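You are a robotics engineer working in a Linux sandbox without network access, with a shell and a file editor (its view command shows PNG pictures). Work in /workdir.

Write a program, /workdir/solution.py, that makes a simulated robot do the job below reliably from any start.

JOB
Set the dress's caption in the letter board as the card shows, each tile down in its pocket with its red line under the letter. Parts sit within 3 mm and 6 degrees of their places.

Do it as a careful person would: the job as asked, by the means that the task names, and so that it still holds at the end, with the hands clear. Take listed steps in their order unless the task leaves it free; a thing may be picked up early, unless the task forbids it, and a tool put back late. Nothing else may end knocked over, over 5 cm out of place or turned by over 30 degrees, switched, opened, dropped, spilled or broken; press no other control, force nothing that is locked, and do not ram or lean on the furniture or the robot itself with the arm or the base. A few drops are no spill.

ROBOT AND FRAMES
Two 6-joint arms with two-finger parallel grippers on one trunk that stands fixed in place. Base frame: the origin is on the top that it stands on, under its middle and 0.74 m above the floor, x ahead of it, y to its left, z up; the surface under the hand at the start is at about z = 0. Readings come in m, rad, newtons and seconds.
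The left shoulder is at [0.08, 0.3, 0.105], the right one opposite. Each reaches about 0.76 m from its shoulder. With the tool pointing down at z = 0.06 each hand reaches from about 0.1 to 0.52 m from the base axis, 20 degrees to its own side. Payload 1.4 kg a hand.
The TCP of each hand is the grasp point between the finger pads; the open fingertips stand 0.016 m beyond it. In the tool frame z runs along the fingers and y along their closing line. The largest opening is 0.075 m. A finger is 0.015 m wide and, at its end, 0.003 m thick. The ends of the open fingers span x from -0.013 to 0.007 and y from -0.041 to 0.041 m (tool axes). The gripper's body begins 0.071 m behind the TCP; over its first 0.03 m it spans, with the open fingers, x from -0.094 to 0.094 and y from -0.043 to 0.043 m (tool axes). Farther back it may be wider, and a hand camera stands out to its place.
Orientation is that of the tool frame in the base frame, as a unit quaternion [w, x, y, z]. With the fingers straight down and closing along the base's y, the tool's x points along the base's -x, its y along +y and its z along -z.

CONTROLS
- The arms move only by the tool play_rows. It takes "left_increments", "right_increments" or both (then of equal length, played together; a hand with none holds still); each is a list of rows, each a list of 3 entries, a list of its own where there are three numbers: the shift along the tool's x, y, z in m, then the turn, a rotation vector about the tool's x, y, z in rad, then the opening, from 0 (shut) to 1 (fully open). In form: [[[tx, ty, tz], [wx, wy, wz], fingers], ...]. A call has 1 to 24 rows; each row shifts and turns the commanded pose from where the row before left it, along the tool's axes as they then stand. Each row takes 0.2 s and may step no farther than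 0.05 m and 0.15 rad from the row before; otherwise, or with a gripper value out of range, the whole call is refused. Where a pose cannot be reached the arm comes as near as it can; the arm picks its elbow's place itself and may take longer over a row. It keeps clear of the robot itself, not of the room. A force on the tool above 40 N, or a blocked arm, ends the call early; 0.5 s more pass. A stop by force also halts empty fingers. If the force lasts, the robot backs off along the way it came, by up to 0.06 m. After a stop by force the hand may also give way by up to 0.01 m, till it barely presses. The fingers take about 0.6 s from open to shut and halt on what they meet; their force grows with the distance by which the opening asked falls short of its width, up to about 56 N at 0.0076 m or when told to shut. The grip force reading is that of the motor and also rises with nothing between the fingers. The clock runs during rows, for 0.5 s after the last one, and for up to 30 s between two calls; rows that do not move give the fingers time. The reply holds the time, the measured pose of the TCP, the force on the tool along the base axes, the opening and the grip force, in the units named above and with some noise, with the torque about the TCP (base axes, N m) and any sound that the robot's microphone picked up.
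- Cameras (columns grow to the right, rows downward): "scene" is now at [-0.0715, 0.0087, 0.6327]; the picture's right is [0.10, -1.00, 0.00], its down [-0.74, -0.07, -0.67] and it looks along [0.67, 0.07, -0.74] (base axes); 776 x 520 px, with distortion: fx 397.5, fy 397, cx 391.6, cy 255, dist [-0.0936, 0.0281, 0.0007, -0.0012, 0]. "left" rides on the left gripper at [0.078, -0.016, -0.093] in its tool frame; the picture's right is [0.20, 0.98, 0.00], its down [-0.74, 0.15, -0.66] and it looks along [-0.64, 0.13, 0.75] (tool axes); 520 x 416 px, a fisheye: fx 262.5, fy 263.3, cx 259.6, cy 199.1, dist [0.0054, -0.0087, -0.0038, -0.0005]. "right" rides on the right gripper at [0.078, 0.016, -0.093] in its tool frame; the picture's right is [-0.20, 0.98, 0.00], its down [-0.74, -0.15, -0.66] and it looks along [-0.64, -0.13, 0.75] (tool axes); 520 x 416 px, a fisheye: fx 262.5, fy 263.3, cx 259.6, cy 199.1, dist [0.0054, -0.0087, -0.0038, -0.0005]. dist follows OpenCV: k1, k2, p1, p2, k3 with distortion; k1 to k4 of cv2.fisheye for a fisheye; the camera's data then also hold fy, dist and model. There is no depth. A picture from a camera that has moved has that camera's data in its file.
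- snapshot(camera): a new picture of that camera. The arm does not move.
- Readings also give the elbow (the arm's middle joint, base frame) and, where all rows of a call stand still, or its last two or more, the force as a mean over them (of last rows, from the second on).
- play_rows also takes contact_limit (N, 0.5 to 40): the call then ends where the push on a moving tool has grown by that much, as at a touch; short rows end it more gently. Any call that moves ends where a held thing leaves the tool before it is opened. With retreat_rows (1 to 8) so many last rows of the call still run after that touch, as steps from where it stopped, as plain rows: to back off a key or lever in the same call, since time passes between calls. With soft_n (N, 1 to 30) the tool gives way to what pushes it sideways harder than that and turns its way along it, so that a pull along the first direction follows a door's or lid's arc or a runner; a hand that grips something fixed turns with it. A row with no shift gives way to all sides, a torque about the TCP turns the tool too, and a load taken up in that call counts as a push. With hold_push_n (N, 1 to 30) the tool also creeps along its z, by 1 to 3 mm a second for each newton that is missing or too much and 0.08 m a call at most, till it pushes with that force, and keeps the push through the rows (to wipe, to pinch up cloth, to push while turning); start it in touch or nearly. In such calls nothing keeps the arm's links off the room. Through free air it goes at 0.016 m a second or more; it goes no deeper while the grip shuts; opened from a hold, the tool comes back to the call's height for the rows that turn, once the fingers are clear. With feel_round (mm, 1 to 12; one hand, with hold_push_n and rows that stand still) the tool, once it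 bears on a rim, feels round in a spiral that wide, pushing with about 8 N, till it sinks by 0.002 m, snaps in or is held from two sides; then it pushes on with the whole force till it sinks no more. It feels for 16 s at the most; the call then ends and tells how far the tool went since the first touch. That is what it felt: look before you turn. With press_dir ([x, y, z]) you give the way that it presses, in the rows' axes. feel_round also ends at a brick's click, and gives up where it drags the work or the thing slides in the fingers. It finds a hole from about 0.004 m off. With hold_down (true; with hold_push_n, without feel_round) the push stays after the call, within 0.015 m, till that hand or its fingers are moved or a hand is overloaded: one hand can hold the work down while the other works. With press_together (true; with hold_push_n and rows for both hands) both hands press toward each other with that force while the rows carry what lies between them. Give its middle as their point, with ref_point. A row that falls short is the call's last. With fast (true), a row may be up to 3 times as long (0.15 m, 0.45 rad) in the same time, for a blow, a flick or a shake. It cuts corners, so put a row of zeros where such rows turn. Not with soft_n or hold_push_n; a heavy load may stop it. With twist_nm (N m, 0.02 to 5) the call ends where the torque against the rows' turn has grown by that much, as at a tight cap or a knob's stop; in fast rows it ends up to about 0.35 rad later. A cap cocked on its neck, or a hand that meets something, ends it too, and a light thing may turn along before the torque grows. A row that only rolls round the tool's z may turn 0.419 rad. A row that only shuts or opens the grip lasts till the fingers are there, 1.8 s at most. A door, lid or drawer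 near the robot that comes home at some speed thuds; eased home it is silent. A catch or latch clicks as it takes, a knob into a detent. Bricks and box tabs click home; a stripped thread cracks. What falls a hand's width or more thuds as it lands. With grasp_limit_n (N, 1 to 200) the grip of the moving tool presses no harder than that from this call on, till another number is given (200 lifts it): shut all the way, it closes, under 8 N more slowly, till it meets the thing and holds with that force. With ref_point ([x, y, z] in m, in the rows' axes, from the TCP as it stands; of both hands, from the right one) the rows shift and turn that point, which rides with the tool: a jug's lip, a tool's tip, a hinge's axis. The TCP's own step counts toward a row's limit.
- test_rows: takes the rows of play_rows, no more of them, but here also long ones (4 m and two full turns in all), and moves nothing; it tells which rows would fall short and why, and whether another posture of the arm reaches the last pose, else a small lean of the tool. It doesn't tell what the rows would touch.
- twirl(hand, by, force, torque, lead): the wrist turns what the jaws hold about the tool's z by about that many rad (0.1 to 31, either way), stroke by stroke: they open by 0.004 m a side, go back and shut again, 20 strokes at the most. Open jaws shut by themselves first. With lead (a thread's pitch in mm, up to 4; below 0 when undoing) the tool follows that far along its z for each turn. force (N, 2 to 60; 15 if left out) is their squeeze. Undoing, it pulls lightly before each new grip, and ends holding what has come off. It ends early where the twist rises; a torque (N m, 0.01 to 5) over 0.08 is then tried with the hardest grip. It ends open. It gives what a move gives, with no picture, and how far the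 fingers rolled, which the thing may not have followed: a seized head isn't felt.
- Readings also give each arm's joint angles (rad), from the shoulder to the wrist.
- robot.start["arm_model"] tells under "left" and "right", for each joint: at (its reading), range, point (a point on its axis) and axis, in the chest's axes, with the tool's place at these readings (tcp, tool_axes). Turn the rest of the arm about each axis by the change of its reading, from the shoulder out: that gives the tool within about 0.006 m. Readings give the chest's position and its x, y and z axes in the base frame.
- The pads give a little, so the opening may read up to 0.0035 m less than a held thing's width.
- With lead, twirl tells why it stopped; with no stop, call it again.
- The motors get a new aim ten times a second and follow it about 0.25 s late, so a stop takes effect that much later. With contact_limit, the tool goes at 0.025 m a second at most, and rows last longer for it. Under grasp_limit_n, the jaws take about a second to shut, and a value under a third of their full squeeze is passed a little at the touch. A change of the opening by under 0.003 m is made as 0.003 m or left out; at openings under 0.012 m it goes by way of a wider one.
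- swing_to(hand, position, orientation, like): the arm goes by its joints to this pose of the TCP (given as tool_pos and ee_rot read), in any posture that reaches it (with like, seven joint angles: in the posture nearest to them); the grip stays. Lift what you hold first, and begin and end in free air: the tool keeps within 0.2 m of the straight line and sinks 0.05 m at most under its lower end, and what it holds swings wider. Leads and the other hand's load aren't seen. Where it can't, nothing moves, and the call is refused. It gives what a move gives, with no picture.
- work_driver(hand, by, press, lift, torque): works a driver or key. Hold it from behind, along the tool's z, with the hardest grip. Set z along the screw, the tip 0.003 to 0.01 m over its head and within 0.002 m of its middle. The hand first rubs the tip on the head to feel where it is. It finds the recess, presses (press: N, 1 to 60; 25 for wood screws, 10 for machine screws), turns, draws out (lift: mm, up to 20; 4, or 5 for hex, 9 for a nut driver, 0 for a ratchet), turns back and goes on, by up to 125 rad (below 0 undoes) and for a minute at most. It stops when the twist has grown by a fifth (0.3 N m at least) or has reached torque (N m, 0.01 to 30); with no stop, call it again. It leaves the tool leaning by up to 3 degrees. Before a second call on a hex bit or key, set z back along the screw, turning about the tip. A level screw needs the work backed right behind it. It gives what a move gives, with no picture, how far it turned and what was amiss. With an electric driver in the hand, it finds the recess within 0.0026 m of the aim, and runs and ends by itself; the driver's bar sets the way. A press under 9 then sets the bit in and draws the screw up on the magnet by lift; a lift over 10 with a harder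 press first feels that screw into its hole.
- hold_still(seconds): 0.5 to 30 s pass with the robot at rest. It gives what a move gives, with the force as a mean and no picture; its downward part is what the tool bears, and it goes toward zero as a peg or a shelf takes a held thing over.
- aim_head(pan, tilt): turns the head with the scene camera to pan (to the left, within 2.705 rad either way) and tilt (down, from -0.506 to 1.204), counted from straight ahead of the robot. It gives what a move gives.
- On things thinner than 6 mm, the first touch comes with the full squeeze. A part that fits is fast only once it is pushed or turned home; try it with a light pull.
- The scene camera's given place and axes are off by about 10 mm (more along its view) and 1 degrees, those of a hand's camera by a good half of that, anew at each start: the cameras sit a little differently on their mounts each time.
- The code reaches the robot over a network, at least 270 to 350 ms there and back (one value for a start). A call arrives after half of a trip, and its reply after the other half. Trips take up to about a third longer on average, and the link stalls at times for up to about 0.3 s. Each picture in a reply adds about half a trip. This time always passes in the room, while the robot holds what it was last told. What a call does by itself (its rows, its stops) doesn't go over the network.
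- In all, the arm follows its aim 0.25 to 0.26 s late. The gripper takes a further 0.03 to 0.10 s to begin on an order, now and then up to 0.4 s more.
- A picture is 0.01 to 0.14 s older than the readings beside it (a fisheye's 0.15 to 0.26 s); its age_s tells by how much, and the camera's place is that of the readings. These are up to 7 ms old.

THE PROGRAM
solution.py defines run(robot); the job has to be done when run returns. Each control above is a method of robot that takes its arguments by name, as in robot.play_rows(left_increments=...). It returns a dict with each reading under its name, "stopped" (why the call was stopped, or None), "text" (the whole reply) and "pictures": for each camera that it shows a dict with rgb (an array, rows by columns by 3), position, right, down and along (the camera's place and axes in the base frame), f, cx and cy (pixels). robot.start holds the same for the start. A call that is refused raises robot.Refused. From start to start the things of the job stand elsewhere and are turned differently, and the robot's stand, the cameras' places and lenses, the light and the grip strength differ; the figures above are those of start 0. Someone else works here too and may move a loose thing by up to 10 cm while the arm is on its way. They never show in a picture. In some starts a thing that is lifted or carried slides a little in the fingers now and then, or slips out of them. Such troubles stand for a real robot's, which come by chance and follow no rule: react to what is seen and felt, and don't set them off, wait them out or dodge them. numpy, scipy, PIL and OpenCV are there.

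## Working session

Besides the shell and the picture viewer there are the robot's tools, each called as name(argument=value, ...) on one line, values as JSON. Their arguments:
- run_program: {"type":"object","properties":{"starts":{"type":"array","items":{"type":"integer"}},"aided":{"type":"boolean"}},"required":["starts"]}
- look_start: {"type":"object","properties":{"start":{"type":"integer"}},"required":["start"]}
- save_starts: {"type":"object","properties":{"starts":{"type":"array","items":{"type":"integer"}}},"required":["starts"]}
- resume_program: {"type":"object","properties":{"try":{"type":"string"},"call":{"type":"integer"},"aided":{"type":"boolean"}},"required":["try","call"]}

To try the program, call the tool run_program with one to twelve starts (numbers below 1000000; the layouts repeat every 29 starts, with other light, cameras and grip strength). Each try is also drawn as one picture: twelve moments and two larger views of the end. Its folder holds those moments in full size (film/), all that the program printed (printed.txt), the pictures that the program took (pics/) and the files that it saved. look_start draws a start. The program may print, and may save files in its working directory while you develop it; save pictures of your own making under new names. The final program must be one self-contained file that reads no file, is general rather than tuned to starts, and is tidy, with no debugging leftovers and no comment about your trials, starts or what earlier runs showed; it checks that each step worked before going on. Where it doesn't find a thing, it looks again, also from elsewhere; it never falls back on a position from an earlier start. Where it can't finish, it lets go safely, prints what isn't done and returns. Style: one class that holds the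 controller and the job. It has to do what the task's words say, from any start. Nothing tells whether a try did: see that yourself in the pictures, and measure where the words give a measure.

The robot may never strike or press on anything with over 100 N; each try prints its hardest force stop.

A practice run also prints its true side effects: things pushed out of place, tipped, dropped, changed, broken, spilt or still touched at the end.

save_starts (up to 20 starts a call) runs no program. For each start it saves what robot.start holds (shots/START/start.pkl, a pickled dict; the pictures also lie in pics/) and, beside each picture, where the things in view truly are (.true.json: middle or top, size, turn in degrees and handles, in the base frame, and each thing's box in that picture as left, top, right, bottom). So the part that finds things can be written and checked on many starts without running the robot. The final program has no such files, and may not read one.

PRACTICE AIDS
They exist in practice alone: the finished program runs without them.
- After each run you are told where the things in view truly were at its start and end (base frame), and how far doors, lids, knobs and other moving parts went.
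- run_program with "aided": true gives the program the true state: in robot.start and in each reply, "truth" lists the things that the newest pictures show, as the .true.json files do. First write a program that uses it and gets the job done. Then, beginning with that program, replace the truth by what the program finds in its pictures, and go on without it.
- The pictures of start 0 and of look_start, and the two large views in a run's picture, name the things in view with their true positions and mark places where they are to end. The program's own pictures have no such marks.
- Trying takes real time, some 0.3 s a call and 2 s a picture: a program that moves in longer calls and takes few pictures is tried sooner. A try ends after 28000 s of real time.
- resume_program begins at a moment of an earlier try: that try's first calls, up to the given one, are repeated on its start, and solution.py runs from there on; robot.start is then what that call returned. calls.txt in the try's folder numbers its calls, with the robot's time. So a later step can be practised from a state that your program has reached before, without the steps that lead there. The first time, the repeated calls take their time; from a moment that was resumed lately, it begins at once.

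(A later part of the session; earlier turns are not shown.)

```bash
            if np.all(miss < [0.0025, 0.0025, 0.0018]):
                break
        return miss.max() < 0.004

    def grab(self, arm, tile):
        """Shut the fingers on a tile and lift it."""
        grip, opening = inverse(self.tool(arm)) @ tile.pose, arm.opening
        self.set_fingers(arm, 0)
        if not self.holds(arm):
            self.set_fingers(arm, opening)
            return False
        self.tiles = [other for other in self.tiles if other is not tile]
        arm.tile, arm.grip = tile, squared(grip)
        self.rise(arm, max(CARRY_HEIGHT - tile.pose[2, 3], 0.025))
        return self.watch(arm)

    def watch(self, arm):
        """Look how the held tile sits in the fingers, and where the board is; False if the tile is gone."""
        if not self.holds(arm):
            arm.tile.pose = self.tool(arm) @ arm.grip
            self.lose(arm.tile)
            arm.tile = None
            return False
        view = self.look(arm)
        across = np.abs(arm.grip[1, :3]) > 0.7
        sigma = np.concatenate([np.where(across, 0.0005, 0.0015), np.where(across, 0.03, 0.007)])
        fit = follow_tile(view, self.tool(arm) @ squared(arm.grip), None, sigma, arm.tile.printed, BOARD_TOP + 0.001)
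        if fit.found:
            arm.grip = inverse(self.tool(arm)) @ fit.pose
        return True

    def carry(self, arm, pose):
        """Take the held tile to just over a pose; False if it did not get there."""
        arrived = self.go(arm, self.above(arm, pose @ inverse(arm.grip), CARRY_HEIGHT - pose[2, 3]))
        return self.watch(arm) and arrived

    def let_go(self, arm, gap):
        """Open the fingers a little and draw them off the tile."""
        tile, arm.tile = arm.tile, None
        tile.pose = self.tool(arm) @ arm.grip
        self.set_fingers(arm, np.abs(arm.grip[1, :3]) @ TILE + 2 * gap)
        self.rise(arm, CARRY_HEIGHT)
        return tile

    def put_down(self, arm, wish):
        """Put the held tile on a free place of the table, as near as may be to the pose wished."""
        place, tried = wish, []
        for _ in range(4):
            places = self.free_places(None)
            poses = places @ inverse(arm.grip)
            costs = np.linalg.norm(places - wish, axis=1) @ [0.1, 0.1, 0, 1] + 0.1 * self.reach_cost(arm, poses)
            costs += sum(apart(places, old) < 0.02 for old in tried)
            order = np.argsort(costs)[:200]
            room = clearance(poses[order], self.body(arm, arm.width + 0.012), self.boxes())
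            place = places[order[np.argmin(costs[order] + 100 * np.maximum(0.002 - room, 0))]]
            tried.append(place)
            arrived = self.carry(arm, place)
            if not arm.tile:
                return
            self.note_tiles(arm.view)
            if arrived and all(distance_to(box, place[None, :3, 3])[0] > 0.028 for box in self.boxes()):
                break
        else:
            place = levelled(self.tool(arm) @ arm.grip)
        self.glide(arm, shift(0, 0, [0.018, 0.006, 0, -0.004, -0.002]) @ place @ inverse(arm.grip))
        tile = self.let_go(arm, 0.006)
        tile.pose = levelled(tile.pose)
        self.tiles.append(tile)
        self.note_tiles(self.look(arm))

    def insertion_fits(self, arm, pocket):
        """Whether the tile can go into a pocket as it now sits in the fingers."""
        poses = shift(0, 0, [0.002, 0.012]) @ self.seat(pocket) @ inverse(arm.grip)
        return (pocket in self.pockets_for(arm.tile) and self.joints(arm, poses)[1].min() > 0.005
                and clearance(poses, self.body(arm, arm.width), self.boxes()).min() > -0.0005)

    def offset_from(self, pocket, pose):
        """Where a tile is from its seat: the shift and turn, with the height of its highest lower corner."""
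        relative = inverse(self.seat(pocket)) @ pose
        offset = untwist(relative)
        offset[2] = apply(relative, box_corners(TILE)[::2])[:, 2].max()
        return offset

    def align(self, arm, pocket):
        """Bring the held tile just over its pocket; False if the tile or the board gets away."""
        self.glide(arm, [self.seat(pocket) @ shift(0, 0, 0.022) @ inverse(arm.grip)])
        for _ in range(4):
            goal = self.seat(pocket) @ shift(0, 0, BOARD_TOP - POCKET_FLOOR + 0.004) @ inverse(arm.grip)
            followed = self.nudge(arm, goal)
            if not self.watch(arm) or self.board_lost or not followed:
                return False
            offset = self.offset_from(pocket, self.tool(arm) @ arm.grip)
            if np.abs(offset[:2]).max() < 0.001 and np.abs(offset[3:]).max() < 0.04:
                break
        return np.abs(offset[:2]).max() < 0.004

    def press_in(self, arm, pocket):
        """Lower the held tile, circling a little so that it finds the pocket; False if it stays on the rim."""
        aim = np.zeros(2)
        beat = np.arange(16)
        depth = np.interp(beat, (0, 2, 9, 13, 15), (0.006, 0.002, -0.001, -0.006, -0.002))
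        for widest in (0.002, 0.003, 0.0045):
            radius = widest * np.interp(beat, (1, 5, 9, 14), (0, 1, 1, 0))
            way = shift(aim[0] + radius * np.cos(1.3 * beat), aim[1] + radius * np.sin(1.3 * beat), depth)
            followed = self.glide(arm, self.seat(pocket) @ way @ inverse(arm.grip))
            if not self.watch(arm) or self.board_lost or not followed:
                return False
            offset = self.offset_from(pocket, self.tool(arm) @ arm.grip)
            if offset[2] < 0.0045 and np.abs(offset[:2]).max() < 0.003:
                return True
            aim = np.clip(aim - offset[:2], -0.003, 0.003)
        return False

    def insert(self, arm, pocket):
        """Set the held tile in a pocket; it stays in the hand if it will not go in."""
        for _ in range(4):
            if self.board_lost:
                self.look_from_head()
            if not arm.tile or not self.insertion_fits(arm, pocket):
                return
            if not self.carry(arm, self.seat(pocket)) or self.board_lost or not self.insertion_fits(arm, pocket):
                continue
            if self.align(arm, pocket) and self.press_in(arm, pocket):
                self.filled[pocket] = self.let_go(arm, 0.003)
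                self.check_pocket(pocket, self.look(arm))
                return
            self.rise(arm, CARRY_HEIGHT - POCKET_FLOOR)

    def is_seated(self, pocket, pose):
        return np.all(np.abs(self.offset_from(pocket, pose)) < [0.0028, 0.0028, 0.004, 0.1, 0.1, 0.1])

    def check_pocket(self, pocket, view):
        """Strike a pocket off the filled ones if a picture shows that its tile is not down in it."""
        tile, seat = self.filled[pocket], self.seat(pocket)
        if not view.board or not self.shows_tile(view, seat, 0.3, 0.25, 5):
            return
        fit = follow_tile(view, seat, view.hidden, SEATED, tile.printed, BOARD_TOP + 0.001)
        if fit.found and self.is_seated(pocket, fit.pose):
            return
        del self.filled[pocket]
        tile.pose, self.order = fit.pose, None
        self.tiles.append(tile)
        self.note_tiles(view)

    # ------------------------------------------------------------ the job

    def pockets_for(self, tile):
        """The open pockets in which the card shows a tile's glyph."""
        least = max(max(tile.scores.values()) - 0.035, LEGIBLE - 0.05)
        return [pocket for pocket, score in tile.scores.items() if score > least and pocket not in self.filled]

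    def all_found(self):
        """Whether a loose tile is known for each open pocket."""
        fits = np.array([[pocket in self.pockets_for(tile) for tile in self.tiles] for pocket in self.glyphs])
        return fits[linear_sum_assignment(fits, maximize=True)].sum() + len(self.filled) == len(self.glyphs)

    def adopt_seated(self):
        """Count the loose tiles that are down in a right pocket as set."""
        for tile in list(self.tiles):
            for pocket in self.pockets_for(tile):
                if self.is_seated(pocket, tile.pose):
                    self.filled[pocket] = tile
                    self.tiles = [other for other in self.tiles if other is not tile]

    def next_plan(self):
        """The next move: tiles that lie on something are cleared away, then the pockets are filled."""
        for tile in self.tiles:
            if tile.pose[2, 3] > 0.008:
                picks = self.pick_costs(tile)
                plan = self.plan_stopover(tile, picks, picks)
                if plan.cost < 14:
                    return plan
        if self.order is None:
            self.order = self.pocket_order()
        for pocket in self.order:
            plans = [self.plan_tile(tile, pocket) for tile in self.tiles if pocket in self.pockets_for(tile)]
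            plan = min(plans, key=lambda plan: plan.cost, default=None)
            if plan and plan.cost < 12:
                return plan
        return None

    def follow_plan(self, plan):
        arm = plan.arm
        if not self.pick(plan):
            return
        if plan.pocket is not None:
            self.insert(arm, plan.pocket)
            if plan.pocket not in self.filled:
                self.blame(self.failed[plan.pocket], plan, 0.6)
        if arm.tile:
            self.put_down(arm, plan.place)

    def inspect(self):
        """Look at all the set tiles once more."""
        faces = apply(self.board(), np.column_stack([POCKETS, np.full(len(POCKETS), POCKET_FLOOR + TILE[2])]))
        for view in self.tour(faces, np.isin(np.arange(len(POCKETS)), list(self.filled)), 0.24):
            for pocket in list(self.filled):
                if self.shows_tile(view, self.seat(pocket), 0.26, 0.4, 25):
                    self.check_pocket(pocket, view)

    def set_caption(self):
        for arm in self.arms:
            self.stay(arm)
        self.look_from_head()
        for arm in self.arms:
            self.calibrate(arm)
        searches = 0
        for _ in range(5 * len(self.glyphs)):
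            if self.board_lost:
                self.look_from_head()
            self.survey(self.all_found)
            self.adopt_seated()
            if len(self.filled) == len(self.glyphs):
                self.inspect()
                if len(self.filled) == len(self.glyphs):
                    return
            elif plan := self.next_plan():
                self.follow_plan(plan)
            elif searches < 2:
                searches += 1
                self.unseen[:] = True
                self.survey(lambda: False)
            else:
                return

    def run(self):
        try:
            self.set_caption()
        except (RuntimeError, self.robot.Refused) as trouble:
            print("Stopped:", trouble)
        for arm in self.arms:
            if arm.tile:
                self.put_down(arm, levelled(self.tool(arm) @ arm.grip))
            self.park(arm)
        for pocket in sorted(set(self.glyphs) - set(self.filled)):
            print(f"Not done: no tile is set in row {pocket // 7 + 1}, place {pocket % 7 + 1}.")


def run(robot):
    Typesetter(robot).run()
EOF
python - <<'EOF'
import sys; sys.path.insert(0,'/workdir/dev')
from ed import *
sub('e_class.py','direct = Record(cost=costs.min(), tile=tile, arm=self.arms[number], grasp=grasp, pocket=pocket)','direct = Record(cost=costs.min(), tile=tile, arm=self.arms[number], grasp=grasp, pocket=pocket,\n                        place=levelled(tile.pose))')
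EOF
cat > tail.py <<'EOF'


# ======== practice-only logging
import pickle as _pk, time as _tm, traceback as _tb
_CAP=1700
_LOG=[]; _T=[]; _N=[0]; _NAMES=dict(zip([0,1,2,3,4,5,7,8,9,10,11,14,15,16,18,19,20],'VELVETDRESS£55U26')); _C={}; _W=[_tm.time()]
class _Cap(BaseException): pass
def _f(a,k=1e3): return np.array2string(np.asarray(a,float)*k,precision=1,floatmode='fixed',suppress_small=True,max_line_width=200)
def _mm(v): return _f(np.r_[v[:3]*1e3,np.degrees(v[3:])],1)
def _p(*a): _T.append(f'{_N[0]:4d} '+' '.join(map(str,a)))
def _c(k): _C[k]=_C.get(k,0)+1
class _Robot:
    def __init__(s,r): s.r=r; s.start=r.start; s.Refused=r.Refused; s.last=r.start
    def __getattr__(s,n):
        def f(**k):
            if _N[0]>_CAP or _tm.time()-_W[0]>3000: raise _Cap()
            try: rep=getattr(s.r,n)(**k)
            except s.Refused as e: _p('REFUSED',n,str(e)[:150]); _c('refused'); raise
            _N[0]+=1; s.last=rep
            if rep.get('stopped'): _p('STOPPED',rep['stopped'][:120]); _c('stop')
            for l in rep.get('text','').split('\n'):
                if 'short' in l or 'sound' in l or 'thud' in l: _p('TEXT',l[:200]); _c('text')
            return rep
        return f
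def _wrap(name,before=None,after=None):
    old=getattr(Typesetter,name)
    def new(s,*a,**k):
        x=before(s,*a,**k) if before else None
        r=old(s,*a,**k)
        if after: after(s,r,x,*a,**k)
        return r
    setattr(Typesetter,name,new)
def _nm(t): return _NAMES.get(max(t.scores,key=t.scores.get),'?')
def _gr(s,k): G=s.grasps; return f'q{G.quarter[k]} tilt{np.degrees(np.arccos(-G.pose[k,2,2]))*np.sign(-G.pose[k][2,0]):.0f} inc{np.degrees(np.arcsin(G.pose[k,2,1])):.0f} w{G.width[k]*1e3:.0f}'
_FIT=[None]; _sm=search_model
def search_model(*a,**k):
    _FIT[0]=r=_sm(*a,**k); return r
_FT=[None]; _ft=follow_tile
def follow_tile(view,pose,*a,**k):
    _FT[0]=r=_ft(view,pose,*a,**k); _LOG[-1].setdefault('fits',[]).append(r.pose)
    _p('    tile','clear' if r.clear else 'found' if r.found else 'NOTFOUND',f'{r.share:.2f} {r.count}',_mm(untwist(inverse(pose)@r.pose))); r.found or _c('unfit'); return r
def _pre_look(s,arm): _FIT[0]=None
def _look(s,v,x,arm):
    f=_FIT[0]
    _LOG.append(dict(call=_N[0],arm=arm.name,pose=v.pose,tool=s.tool(arm),board=s.board(),seen=v.board,grip=arm.grip if arm.tile else None,filled=set(s.filled),width=arm.width,mount=arm.mount,read=arm.read,told=v.told,tiles=[t.pose for t in s.tiles],card=s.card_pose(),gains=arm.gains))
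    _p('  look',arm.name[0],'board',bool(v.board),'LOST'*bool(s.board_lost),f and f'{f.share:.2f} {f.count}',_mm(f.offset) if f and f.count else '')
_wrap('look',_pre_look,_look)
_wrap('look_from_head',None,lambda s,r,x:(_c('head'),_p('HEAD board',_f(s.state[BOARD]*[1e3,1e3,57.3],1),len(s.glyphs))))
_wrap('calibrate',None,lambda s,r,x,arm:_p('CAL',arm.name,_f(s.state[arm.errors][:6],57.3),_f(s.state[arm.errors][FOOT]),_f(s.state[arm.errors][TOOL]),'tiles',len(s.tiles)))
_wrap('survey',lambda s,w:_N[0],lambda s,r,x,w:_N[0]>x and (_c('survey'),_p('SURVEY',_N[0]-x,len(s.tiles),'of',len(s.glyphs)-len(s.filled),' '.join(f'{_nm(t)}:{max(t.scores.values()):.2f}({t.pose[0,3]*1e3:.0f},{t.pose[1,3]*1e3:.0f},{t.pose[2,3]*1e3:.0f})' for t in s.tiles))))
_wrap('pick',lambda s,p:_p('PICK',_nm(p.tile),_f(p.tile.pose[:3,3]),p.arm.name,_gr(s,p.grasp),'->',p.pocket if p.pocket is not None else _f(p.place[:2,3]),f'cost {p.cost:.1f}'),lambda s,r,x,p:(_c('pick' if r else 'nopick'),_p(' picked',r,p.arm.width,_mm(untwist(s.grasps.pose[p.grasp]@p.arm.grip)) if r else '')))
_wrap('insert',None,lambda s,r,x,arm,p:(_c('in' if p in s.filled else 'notin'),_p('INSERT',p,p in s.filled)))
_wrap('press_in',None,lambda s,r,x,arm,p:(r or _c('nopress'),_p(' press',r)))
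_wrap('align',None,lambda s,r,x,arm,p:(r or _c('noalign'),_p(' align',r)))
_wrap('put_down',None,lambda s,r,x,*a:(_c('down'),_p('PUT DOWN')))
_wrap('inspect',None,lambda s,r,x:(_c('inspect'),_p('INSPECTED',len(s.filled))))
_wrap('lose',None,lambda s,r,x,t:(_c('lose'),_p('LOSE',_nm(t),_f(t.pose[:3,3]))))
_wrap('note_mishap',lambda s:(_c('mishap'),_p('MISHAP')))
_wrap('watch',None,lambda s,r,x,arm:_LOG[-1].update(grip=arm.grip) if r else (_c('drop'),_p('DROPPED')))
_wrap('travel',None,lambda s,r,x,arm,g:r or (_c('nogo'),_p('TRAVEL FAILED',arm.name,_f(g[:3,3]),_mm(untwist(inverse(g)@s.tool(arm))))))
_wrap('nudge',lambda s,*a:_N[0],lambda s,r,x,arm,g,*a:_p('   nudge',_N[0]-x,_f(s.tool(arm)[:3,3]-g[:3,3]),'lead',_f(arm.command[:3,3]-arm.read[:3,3])))
_wrap('check_pocket',lambda s,p,v:_FT.__setitem__(0,None),lambda s,r,x,p,v:(p in s.filled or _c('unset'),_p('  CHECK',p,'skipped' if _FT[0] is None else 'ok' if p in s.filled else 'BAD')))
_of=Typesetter.offset_from
def _off(s,p,pose):
    r=_of(s,p,pose)
    if abs(r[:2]).max()<.02: _p('    offset',_mm(r))
    return r
Typesetter.offset_from=_off
def run(robot):
    J=Typesetter(_Robot(robot)); t=_tm.process_time(); _W[0]=_tm.time()
    try: J.run()
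    except _Cap: print('CAPPED')
    finally:
        print('filled',len(J.filled),'calls',_N[0],'cpu',round(_tm.process_time()-t),'wall',round(_tm.time()-_W[0]),_C)
        open('trace.txt','w').write('\n'.join(_T)+'\n'); _pk.dump(_LOG,open('log.pkl','wb'))
EOF
python - <<'EOF'
import sys; sys.path.insert(0,'/workdir/dev')
from ed import *
sub('/workdir/dev/ov.py',"; balance(v,v.hand); return v","; v.image*=L.get('gains',np.float32(.95)); return v")
sub('/workdir/dev/ov.py',"            for P in L['tiles']:","            for P in L.get('fits',[]): draw(P,tile_edges,(0,0,255))\n            for P in L['tiles']:")
sub('/workdir/dev/ov.py',"cs=cv2.findContours(cv2.resize(v.hand,None,fx=k,fy=k),0,1)[0]; cv2.drawContours(im,cs,-1,(0,255,0)); ","")
EOF
./build.sh; python -m pyflakes ../solution.py 2>&1 | head; sed -i 's/f.match and round(f.match,2)/f.clear/g' t5.py; python - <<'EOF'
import sys; sys.path.insert(0,'/workdir/dev')
from t6 import *
evaluate()
print(pickle.load(open('/workdir/shots/0/start.pkl','rb')).keys())
EOF
```

```text
1562 ../solution.py
python3.13: No module named pyflakes
table z -0.27+-0.87 held depth -0.35+-1.27 within 0.28+-0.14 seated depth -0.12+-0.71
dict_keys(['stopped', 'text', 't', 'left_tool_pos', 'left_ee_rot', 'left_ft_force', 'left_ft_torque', 'left_gripper_width', 'left_gripper_force', 'left_joint angles', 'left_elbow', 'right_tool_pos', 'right_ee_rot', 'right_ft_force', 'right_ft_torque', 'right_gripper_width', 'right_gripper_force', 'right_joint angles', 'right_elbow', 'chest position', 'chest axes', 'head pan, tilt', 'pictures', 'arm_model'])
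```

run_program(starts=[30])

```text
start 30: the program ran to its end; ended at 1031 s after 533 calls; force stops 0; side effects: none; picture: runs/015_start30/film.png
truly, at the start (base frame, m): letter board middle [0.426, 0.054, 0.01], turned -91.0 degrees; letter tile middle [0.316, 0.28, 0.01], turned -175.0 degrees; letter tile middle [0.266, -0.041, 0.01], turned 126.0 degrees; letter tile middle [0.335, -0.145, 0.01], turned 89.0 degrees; letter tile middle [0.214, 0.181, 0.01], turned -108.0 degrees; letter tile middle [0.519, -0.172, 0.01], turned 103.0 degrees; letter tile middle [0.361, 0.384, 0.01], turned -24.0 degrees; letter tile middle [0.212, 0.059, 0.01], turned 16.0 degrees; letter tile middle [0.458, 0.411, 0.01], turned -131.0 degrees; letter tile middle [0.534, 0.244, 0.01], turned -169.0 degrees; letter tile middle [0.566, 0.032, 0.01], turned -32.0 degrees; letter tile middle [0.179, -0.37, 0.01], turned 167.0 degrees; letter tile middle [0.519, -0.237, 0.01], turned -69.0 degrees; letter tile middle [0.572, -0.077, 0.01], turned -92.0 degrees; letter tile middle [0.508, 0.305, 0.01], turned -61.0 degrees; letter tile middle [0.322, -0.29, 0.01], turned -115.0 degrees
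truly, at the end (base frame, m): letter board middle [0.426, 0.054, 0.01], turned -91.0 degrees; letter tile middle [0.477, 0.179, 0.022], turned -90.0 degrees; letter tile middle [0.476, 0.012, 0.022], turned -90.0 degrees; letter tile middle [0.476, 0.095, 0.022], turned -90.0 degrees; letter tile middle [0.476, 0.054, 0.022], turned -91.0 degrees; letter tile middle [0.416, 0.096, 0.022], turned -90.0 degrees; letter tile middle [0.475, -0.03, 0.022], turned -90.0 degrees; letter tile middle [0.417, 0.18, 0.022], turned -90.0 degrees; letter tile middle [0.417, 0.139, 0.022], turned -91.0 degrees; letter tile middle [0.477, 0.138, 0.022], turned -90.0 degrees; letter tile middle [0.415, 0.054, 0.022], turned -90.0 degrees; letter tile middle [0.416, 0.012, 0.022], turned -90.0 degrees; letter tile middle [0.357, 0.181, 0.022], turned -90.0 degrees; letter tile middle [0.356, 0.096, 0.022], turned -91.0 degrees; letter tile middle [0.357, 0.139, 0.022], turned -91.0 degrees; letter tile middle [0.355, 0.012, 0.022], turned -91.0 degrees
filled 17 calls 533 cpu 44 wall 796 {'head': 1, 'survey': 1, 'pick': 19, 'in': 17, 'down': 2, 'inspect': 1}
```

```bash
cd /workdir; ls; ls runs; cat dev/build.sh; wc -l dev/src/*.py; cat dev/tail.py
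```

```text
__pycache__
dev
pics
runs
shots
solution.py
start0
002_start1
004_start0
005_start0
006_start0
007_start0
008_start0
009_start0
010_start1
010_start10
010_start14
010_start5
010_start8
011_start1
012_start1
013_start1
014_start1
015_start30
#!/bin/bash
cd /workdir/dev
if [ "$1" = final ]; then cat src/[a-y]_*.py > ../solution.py; else cat src/[a-y]_*.py tail.py $1 > ../solution.py; fi
python -m py_compile ../solution.py && wc -l ../solution.py
   58 dev/src/a_head.py
  166 dev/src/b_geom.py
  281 dev/src/c_cam.py
  183 dev/src/d_find.py
  159 dev/src/e_class.py
  131 dev/src/f_move.py
  227 dev/src/g_see.py
  282 dev/src/h_job.py
 1487 total


# ======== practice-only logging
import pickle as _pk, time as _tm, traceback as _tb
_CAP=1700
_LOG=[]; _T=[]; _N=[0]; _NAMES=dict(zip([0,1,2,3,4,5,7,8,9,10,11,14,15,16,18,19,20],'VELVETDRESS£55U26')); _C={}; _W=[_tm.time()]
class _Cap(BaseException): pass
def _f(a,k=1e3): return np.array2string(np.asarray(a,float)*k,precision=1,floatmode='fixed',suppress_small=True,max_line_width=200)
def _mm(v): return _f(np.r_[v[:3]*1e3,np.degrees(v[3:])],1)
def _p(*a): _T.append(f'{_N[0]:4d} '+' '.join(map(str,a)))
def _c(k): _C[k]=_C.get(k,0)+1
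class _Robot:
    def __init__(s,r): s.r=r; s.start=r.start; s.Refused=r.Refused; s.last=r.start
    def __getattr__(s,n):
        def f(**k):
            if _N[0]>_CAP or _tm.time()-_W[0]>3000: raise _Cap()
            try: rep=getattr(s.r,n)(**k)
            except s.Refused as e: _p('REFUSED',n,str(e)[:150]); _c('refused'); raise
            _N[0]+=1; s.last=rep
            if rep.get('stopped'): _p('STOPPED',rep['stopped'][:120]); _c('stop')
            for l in rep.get('text','').split('\n'):
                if 'short' in l or 'sound' in l or 'thud' in l: _p('TEXT',l[:200]); _c('text')
            return rep
        return f
def _wrap(name,before=None,after=None):
    old=getattr(Typesetter,name)
    def new(s,*a,**k):
        x=before(s,*a,**k) if before else None
        r=old(s,*a,**k)
        if after: after(s,r,x,*a,**k)
        return r
    setattr(Typesetter,name,new)
def _nm(t): return _NAMES.get(max(t.scores,key=t.scores.get),'?')
def _gr(s,k): G=s.grasps; return f'q{G.quarter[k]} tilt{np.degrees(np.arccos(-G.pose[k,2,2]))*np.sign(-G.pose[k][2,0]):.0f} inc{np.degrees(np.arcsin(G.pose[k,2,1])):.0f} w{G.width[k]*1e3:.0f}'
_FIT=[None]; _sm=search_model
def search_model(*a,**k):
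    _FIT[0]=r=_sm(*a,**k); return r
_FT=[None]; _ft=follow_tile
def follow_tile(view,pose,*a,**k):
    _FT[0]=r=_ft(view,pose,*a,**k); _LOG[-1].setdefault('fits',[]).append(r.pose)
    _p('    tile','clear' if r.clear else 'found' if r.found else 'NOTFOUND',f'{r.share:.2f} {r.count}',_mm(untwist(inverse(pose)@r.pose))); r.found or _c('unfit'); return r
def _pre_look(s,arm): _FIT[0]=None
def _look(s,v,x,arm):
    f=_FIT[0]
    _LOG.append(dict(call=_N[0],arm=arm.name,pose=v.pose,tool=s.tool(arm),board=s.board(),seen=v.board,grip=arm.grip if arm.tile else None,filled=set(s.filled),width=arm.width,mount=arm.mount,read=arm.read,told=v.told,tiles=[t.pose for t in s.tiles],card=s.card_pose(),gains=arm.gains))
    _p('  look',arm.name[0],'board',bool(v.board),'LOST'*bool(s.board_lost),f and f'{f.share:.2f} {f.count}',_mm(f.offset) if f and f.count else '')
_wrap('look',_pre_look,_look)
_wrap('look_from_head',None,lambda s,r,x:(_c('head'),_p('HEAD board',_f(s.state[BOARD]*[1e3,1e3,57.3],1),len(s.glyphs))))
_wrap('calibrate',None,lambda s,r,x,arm:_p('CAL',arm.name,_f(s.state[arm.errors][:6],57.3),_f(s.state[arm.errors][FOOT]),_f(s.state[arm.errors][TOOL]),'tiles',len(s.tiles)))
_wrap('survey',lambda s,w:_N[0],lambda s,r,x,w:_N[0]>x and (_c('survey'),_p('SURVEY',_N[0]-x,len(s.tiles),'of',len(s.glyphs)-len(s.filled),' '.join(f'{_nm(t)}:{max(t.scores.values()):.2f}({t.pose[0,3]*1e3:.0f},{t.pose[1,3]*1e3:.0f},{t.pose[2,3]*1e3:.0f})' for t in s.tiles))))
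_wrap('pick',lambda s,p:_p('PICK',_nm(p.tile),_f(p.tile.pose[:3,3]),p.arm.name,_gr(s,p.grasp),'->',p.pocket if p.pocket is not None else _f(p.place[:2,3]),f'cost {p.cost:.1f}'),lambda s,r,x,p:(_c('pick' if r else 'nopick'),_p(' picked',r,p.arm.width,_mm(untwist(s.grasps.pose[p.grasp]@p.arm.grip)) if r else '')))
_wrap('insert',None,lambda s,r,x,arm,p:(_c('in' if p in s.filled else 'notin'),_p('INSERT',p,p in s.filled)))
_wrap('press_in',None,lambda s,r,x,arm,p:(r or _c('nopress'),_p(' press',r)))
_wrap('align',None,lambda s,r,x,arm,p:(r or _c('noalign'),_p(' align',r)))
_wrap('put_down',None,lambda s,r,x,*a:(_c('down'),_p('PUT DOWN')))
_wrap('inspect',None,lambda s,r,x:(_c('inspect'),_p('INSPECTED',len(s.filled))))
_wrap('lose',None,lambda s,r,x,t:(_c('lose'),_p('LOSE',_nm(t),_f(t.pose[:3,3]))))
_wrap('note_mishap',lambda s:(_c('mishap'),_p('MISHAP')))
_wrap('watch',None,lambda s,r,x,arm:_LOG[-1].update(grip=arm.grip) if r else (_c('drop'),_p('DROPPED')))
_wrap('travel',None,lambda s,r,x,arm,g:r or (_c('nogo'),_p('TRAVEL FAILED',arm.name,_f(g[:3,3]),_mm(untwist(inverse(g)@s.tool(arm))))))
_wrap('nudge',lambda s,*a:_N[0],lambda s,r,x,arm,g,*a:_p('   nudge',_N[0]-x,_f(s.tool(arm)[:3,3]-g[:3,3]),'lead',_f(arm.command[:3,3]-arm.read[:3,3])))
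_wrap('check_pocket',lambda s,p,v:_FT.__setitem__(0,None),lambda s,r,x,p,v:(p in s.filled or _c('unset'),_p('  CHECK',p,'skipped' if _FT[0] is None else 'ok' if p in s.filled else 'BAD')))
_of=Typesetter.offset_from
def _off(s,p,pose):
    r=_of(s,p,pose)
    if abs(r[:2]).max()<.02: _p('    offset',_mm(r))
    return r
Typesetter.offset_from=_off
def run(robot):
    J=Typesetter(_Robot(robot)); t=_tm.process_time(); _W[0]=_tm.time()
    try: J.run()
    except _Cap: print('CAPPED')
    finally:
        print('filled',len(J.filled),'calls',_N[0],'cpu',round(_tm.process_time()-t),'wall',round(_tm.time()-_W[0]),_C)
        open('trace.txt','w').write('\n'.join(_T)+'\n'); _pk.dump(_LOG,open('log.pkl','wb'))
```

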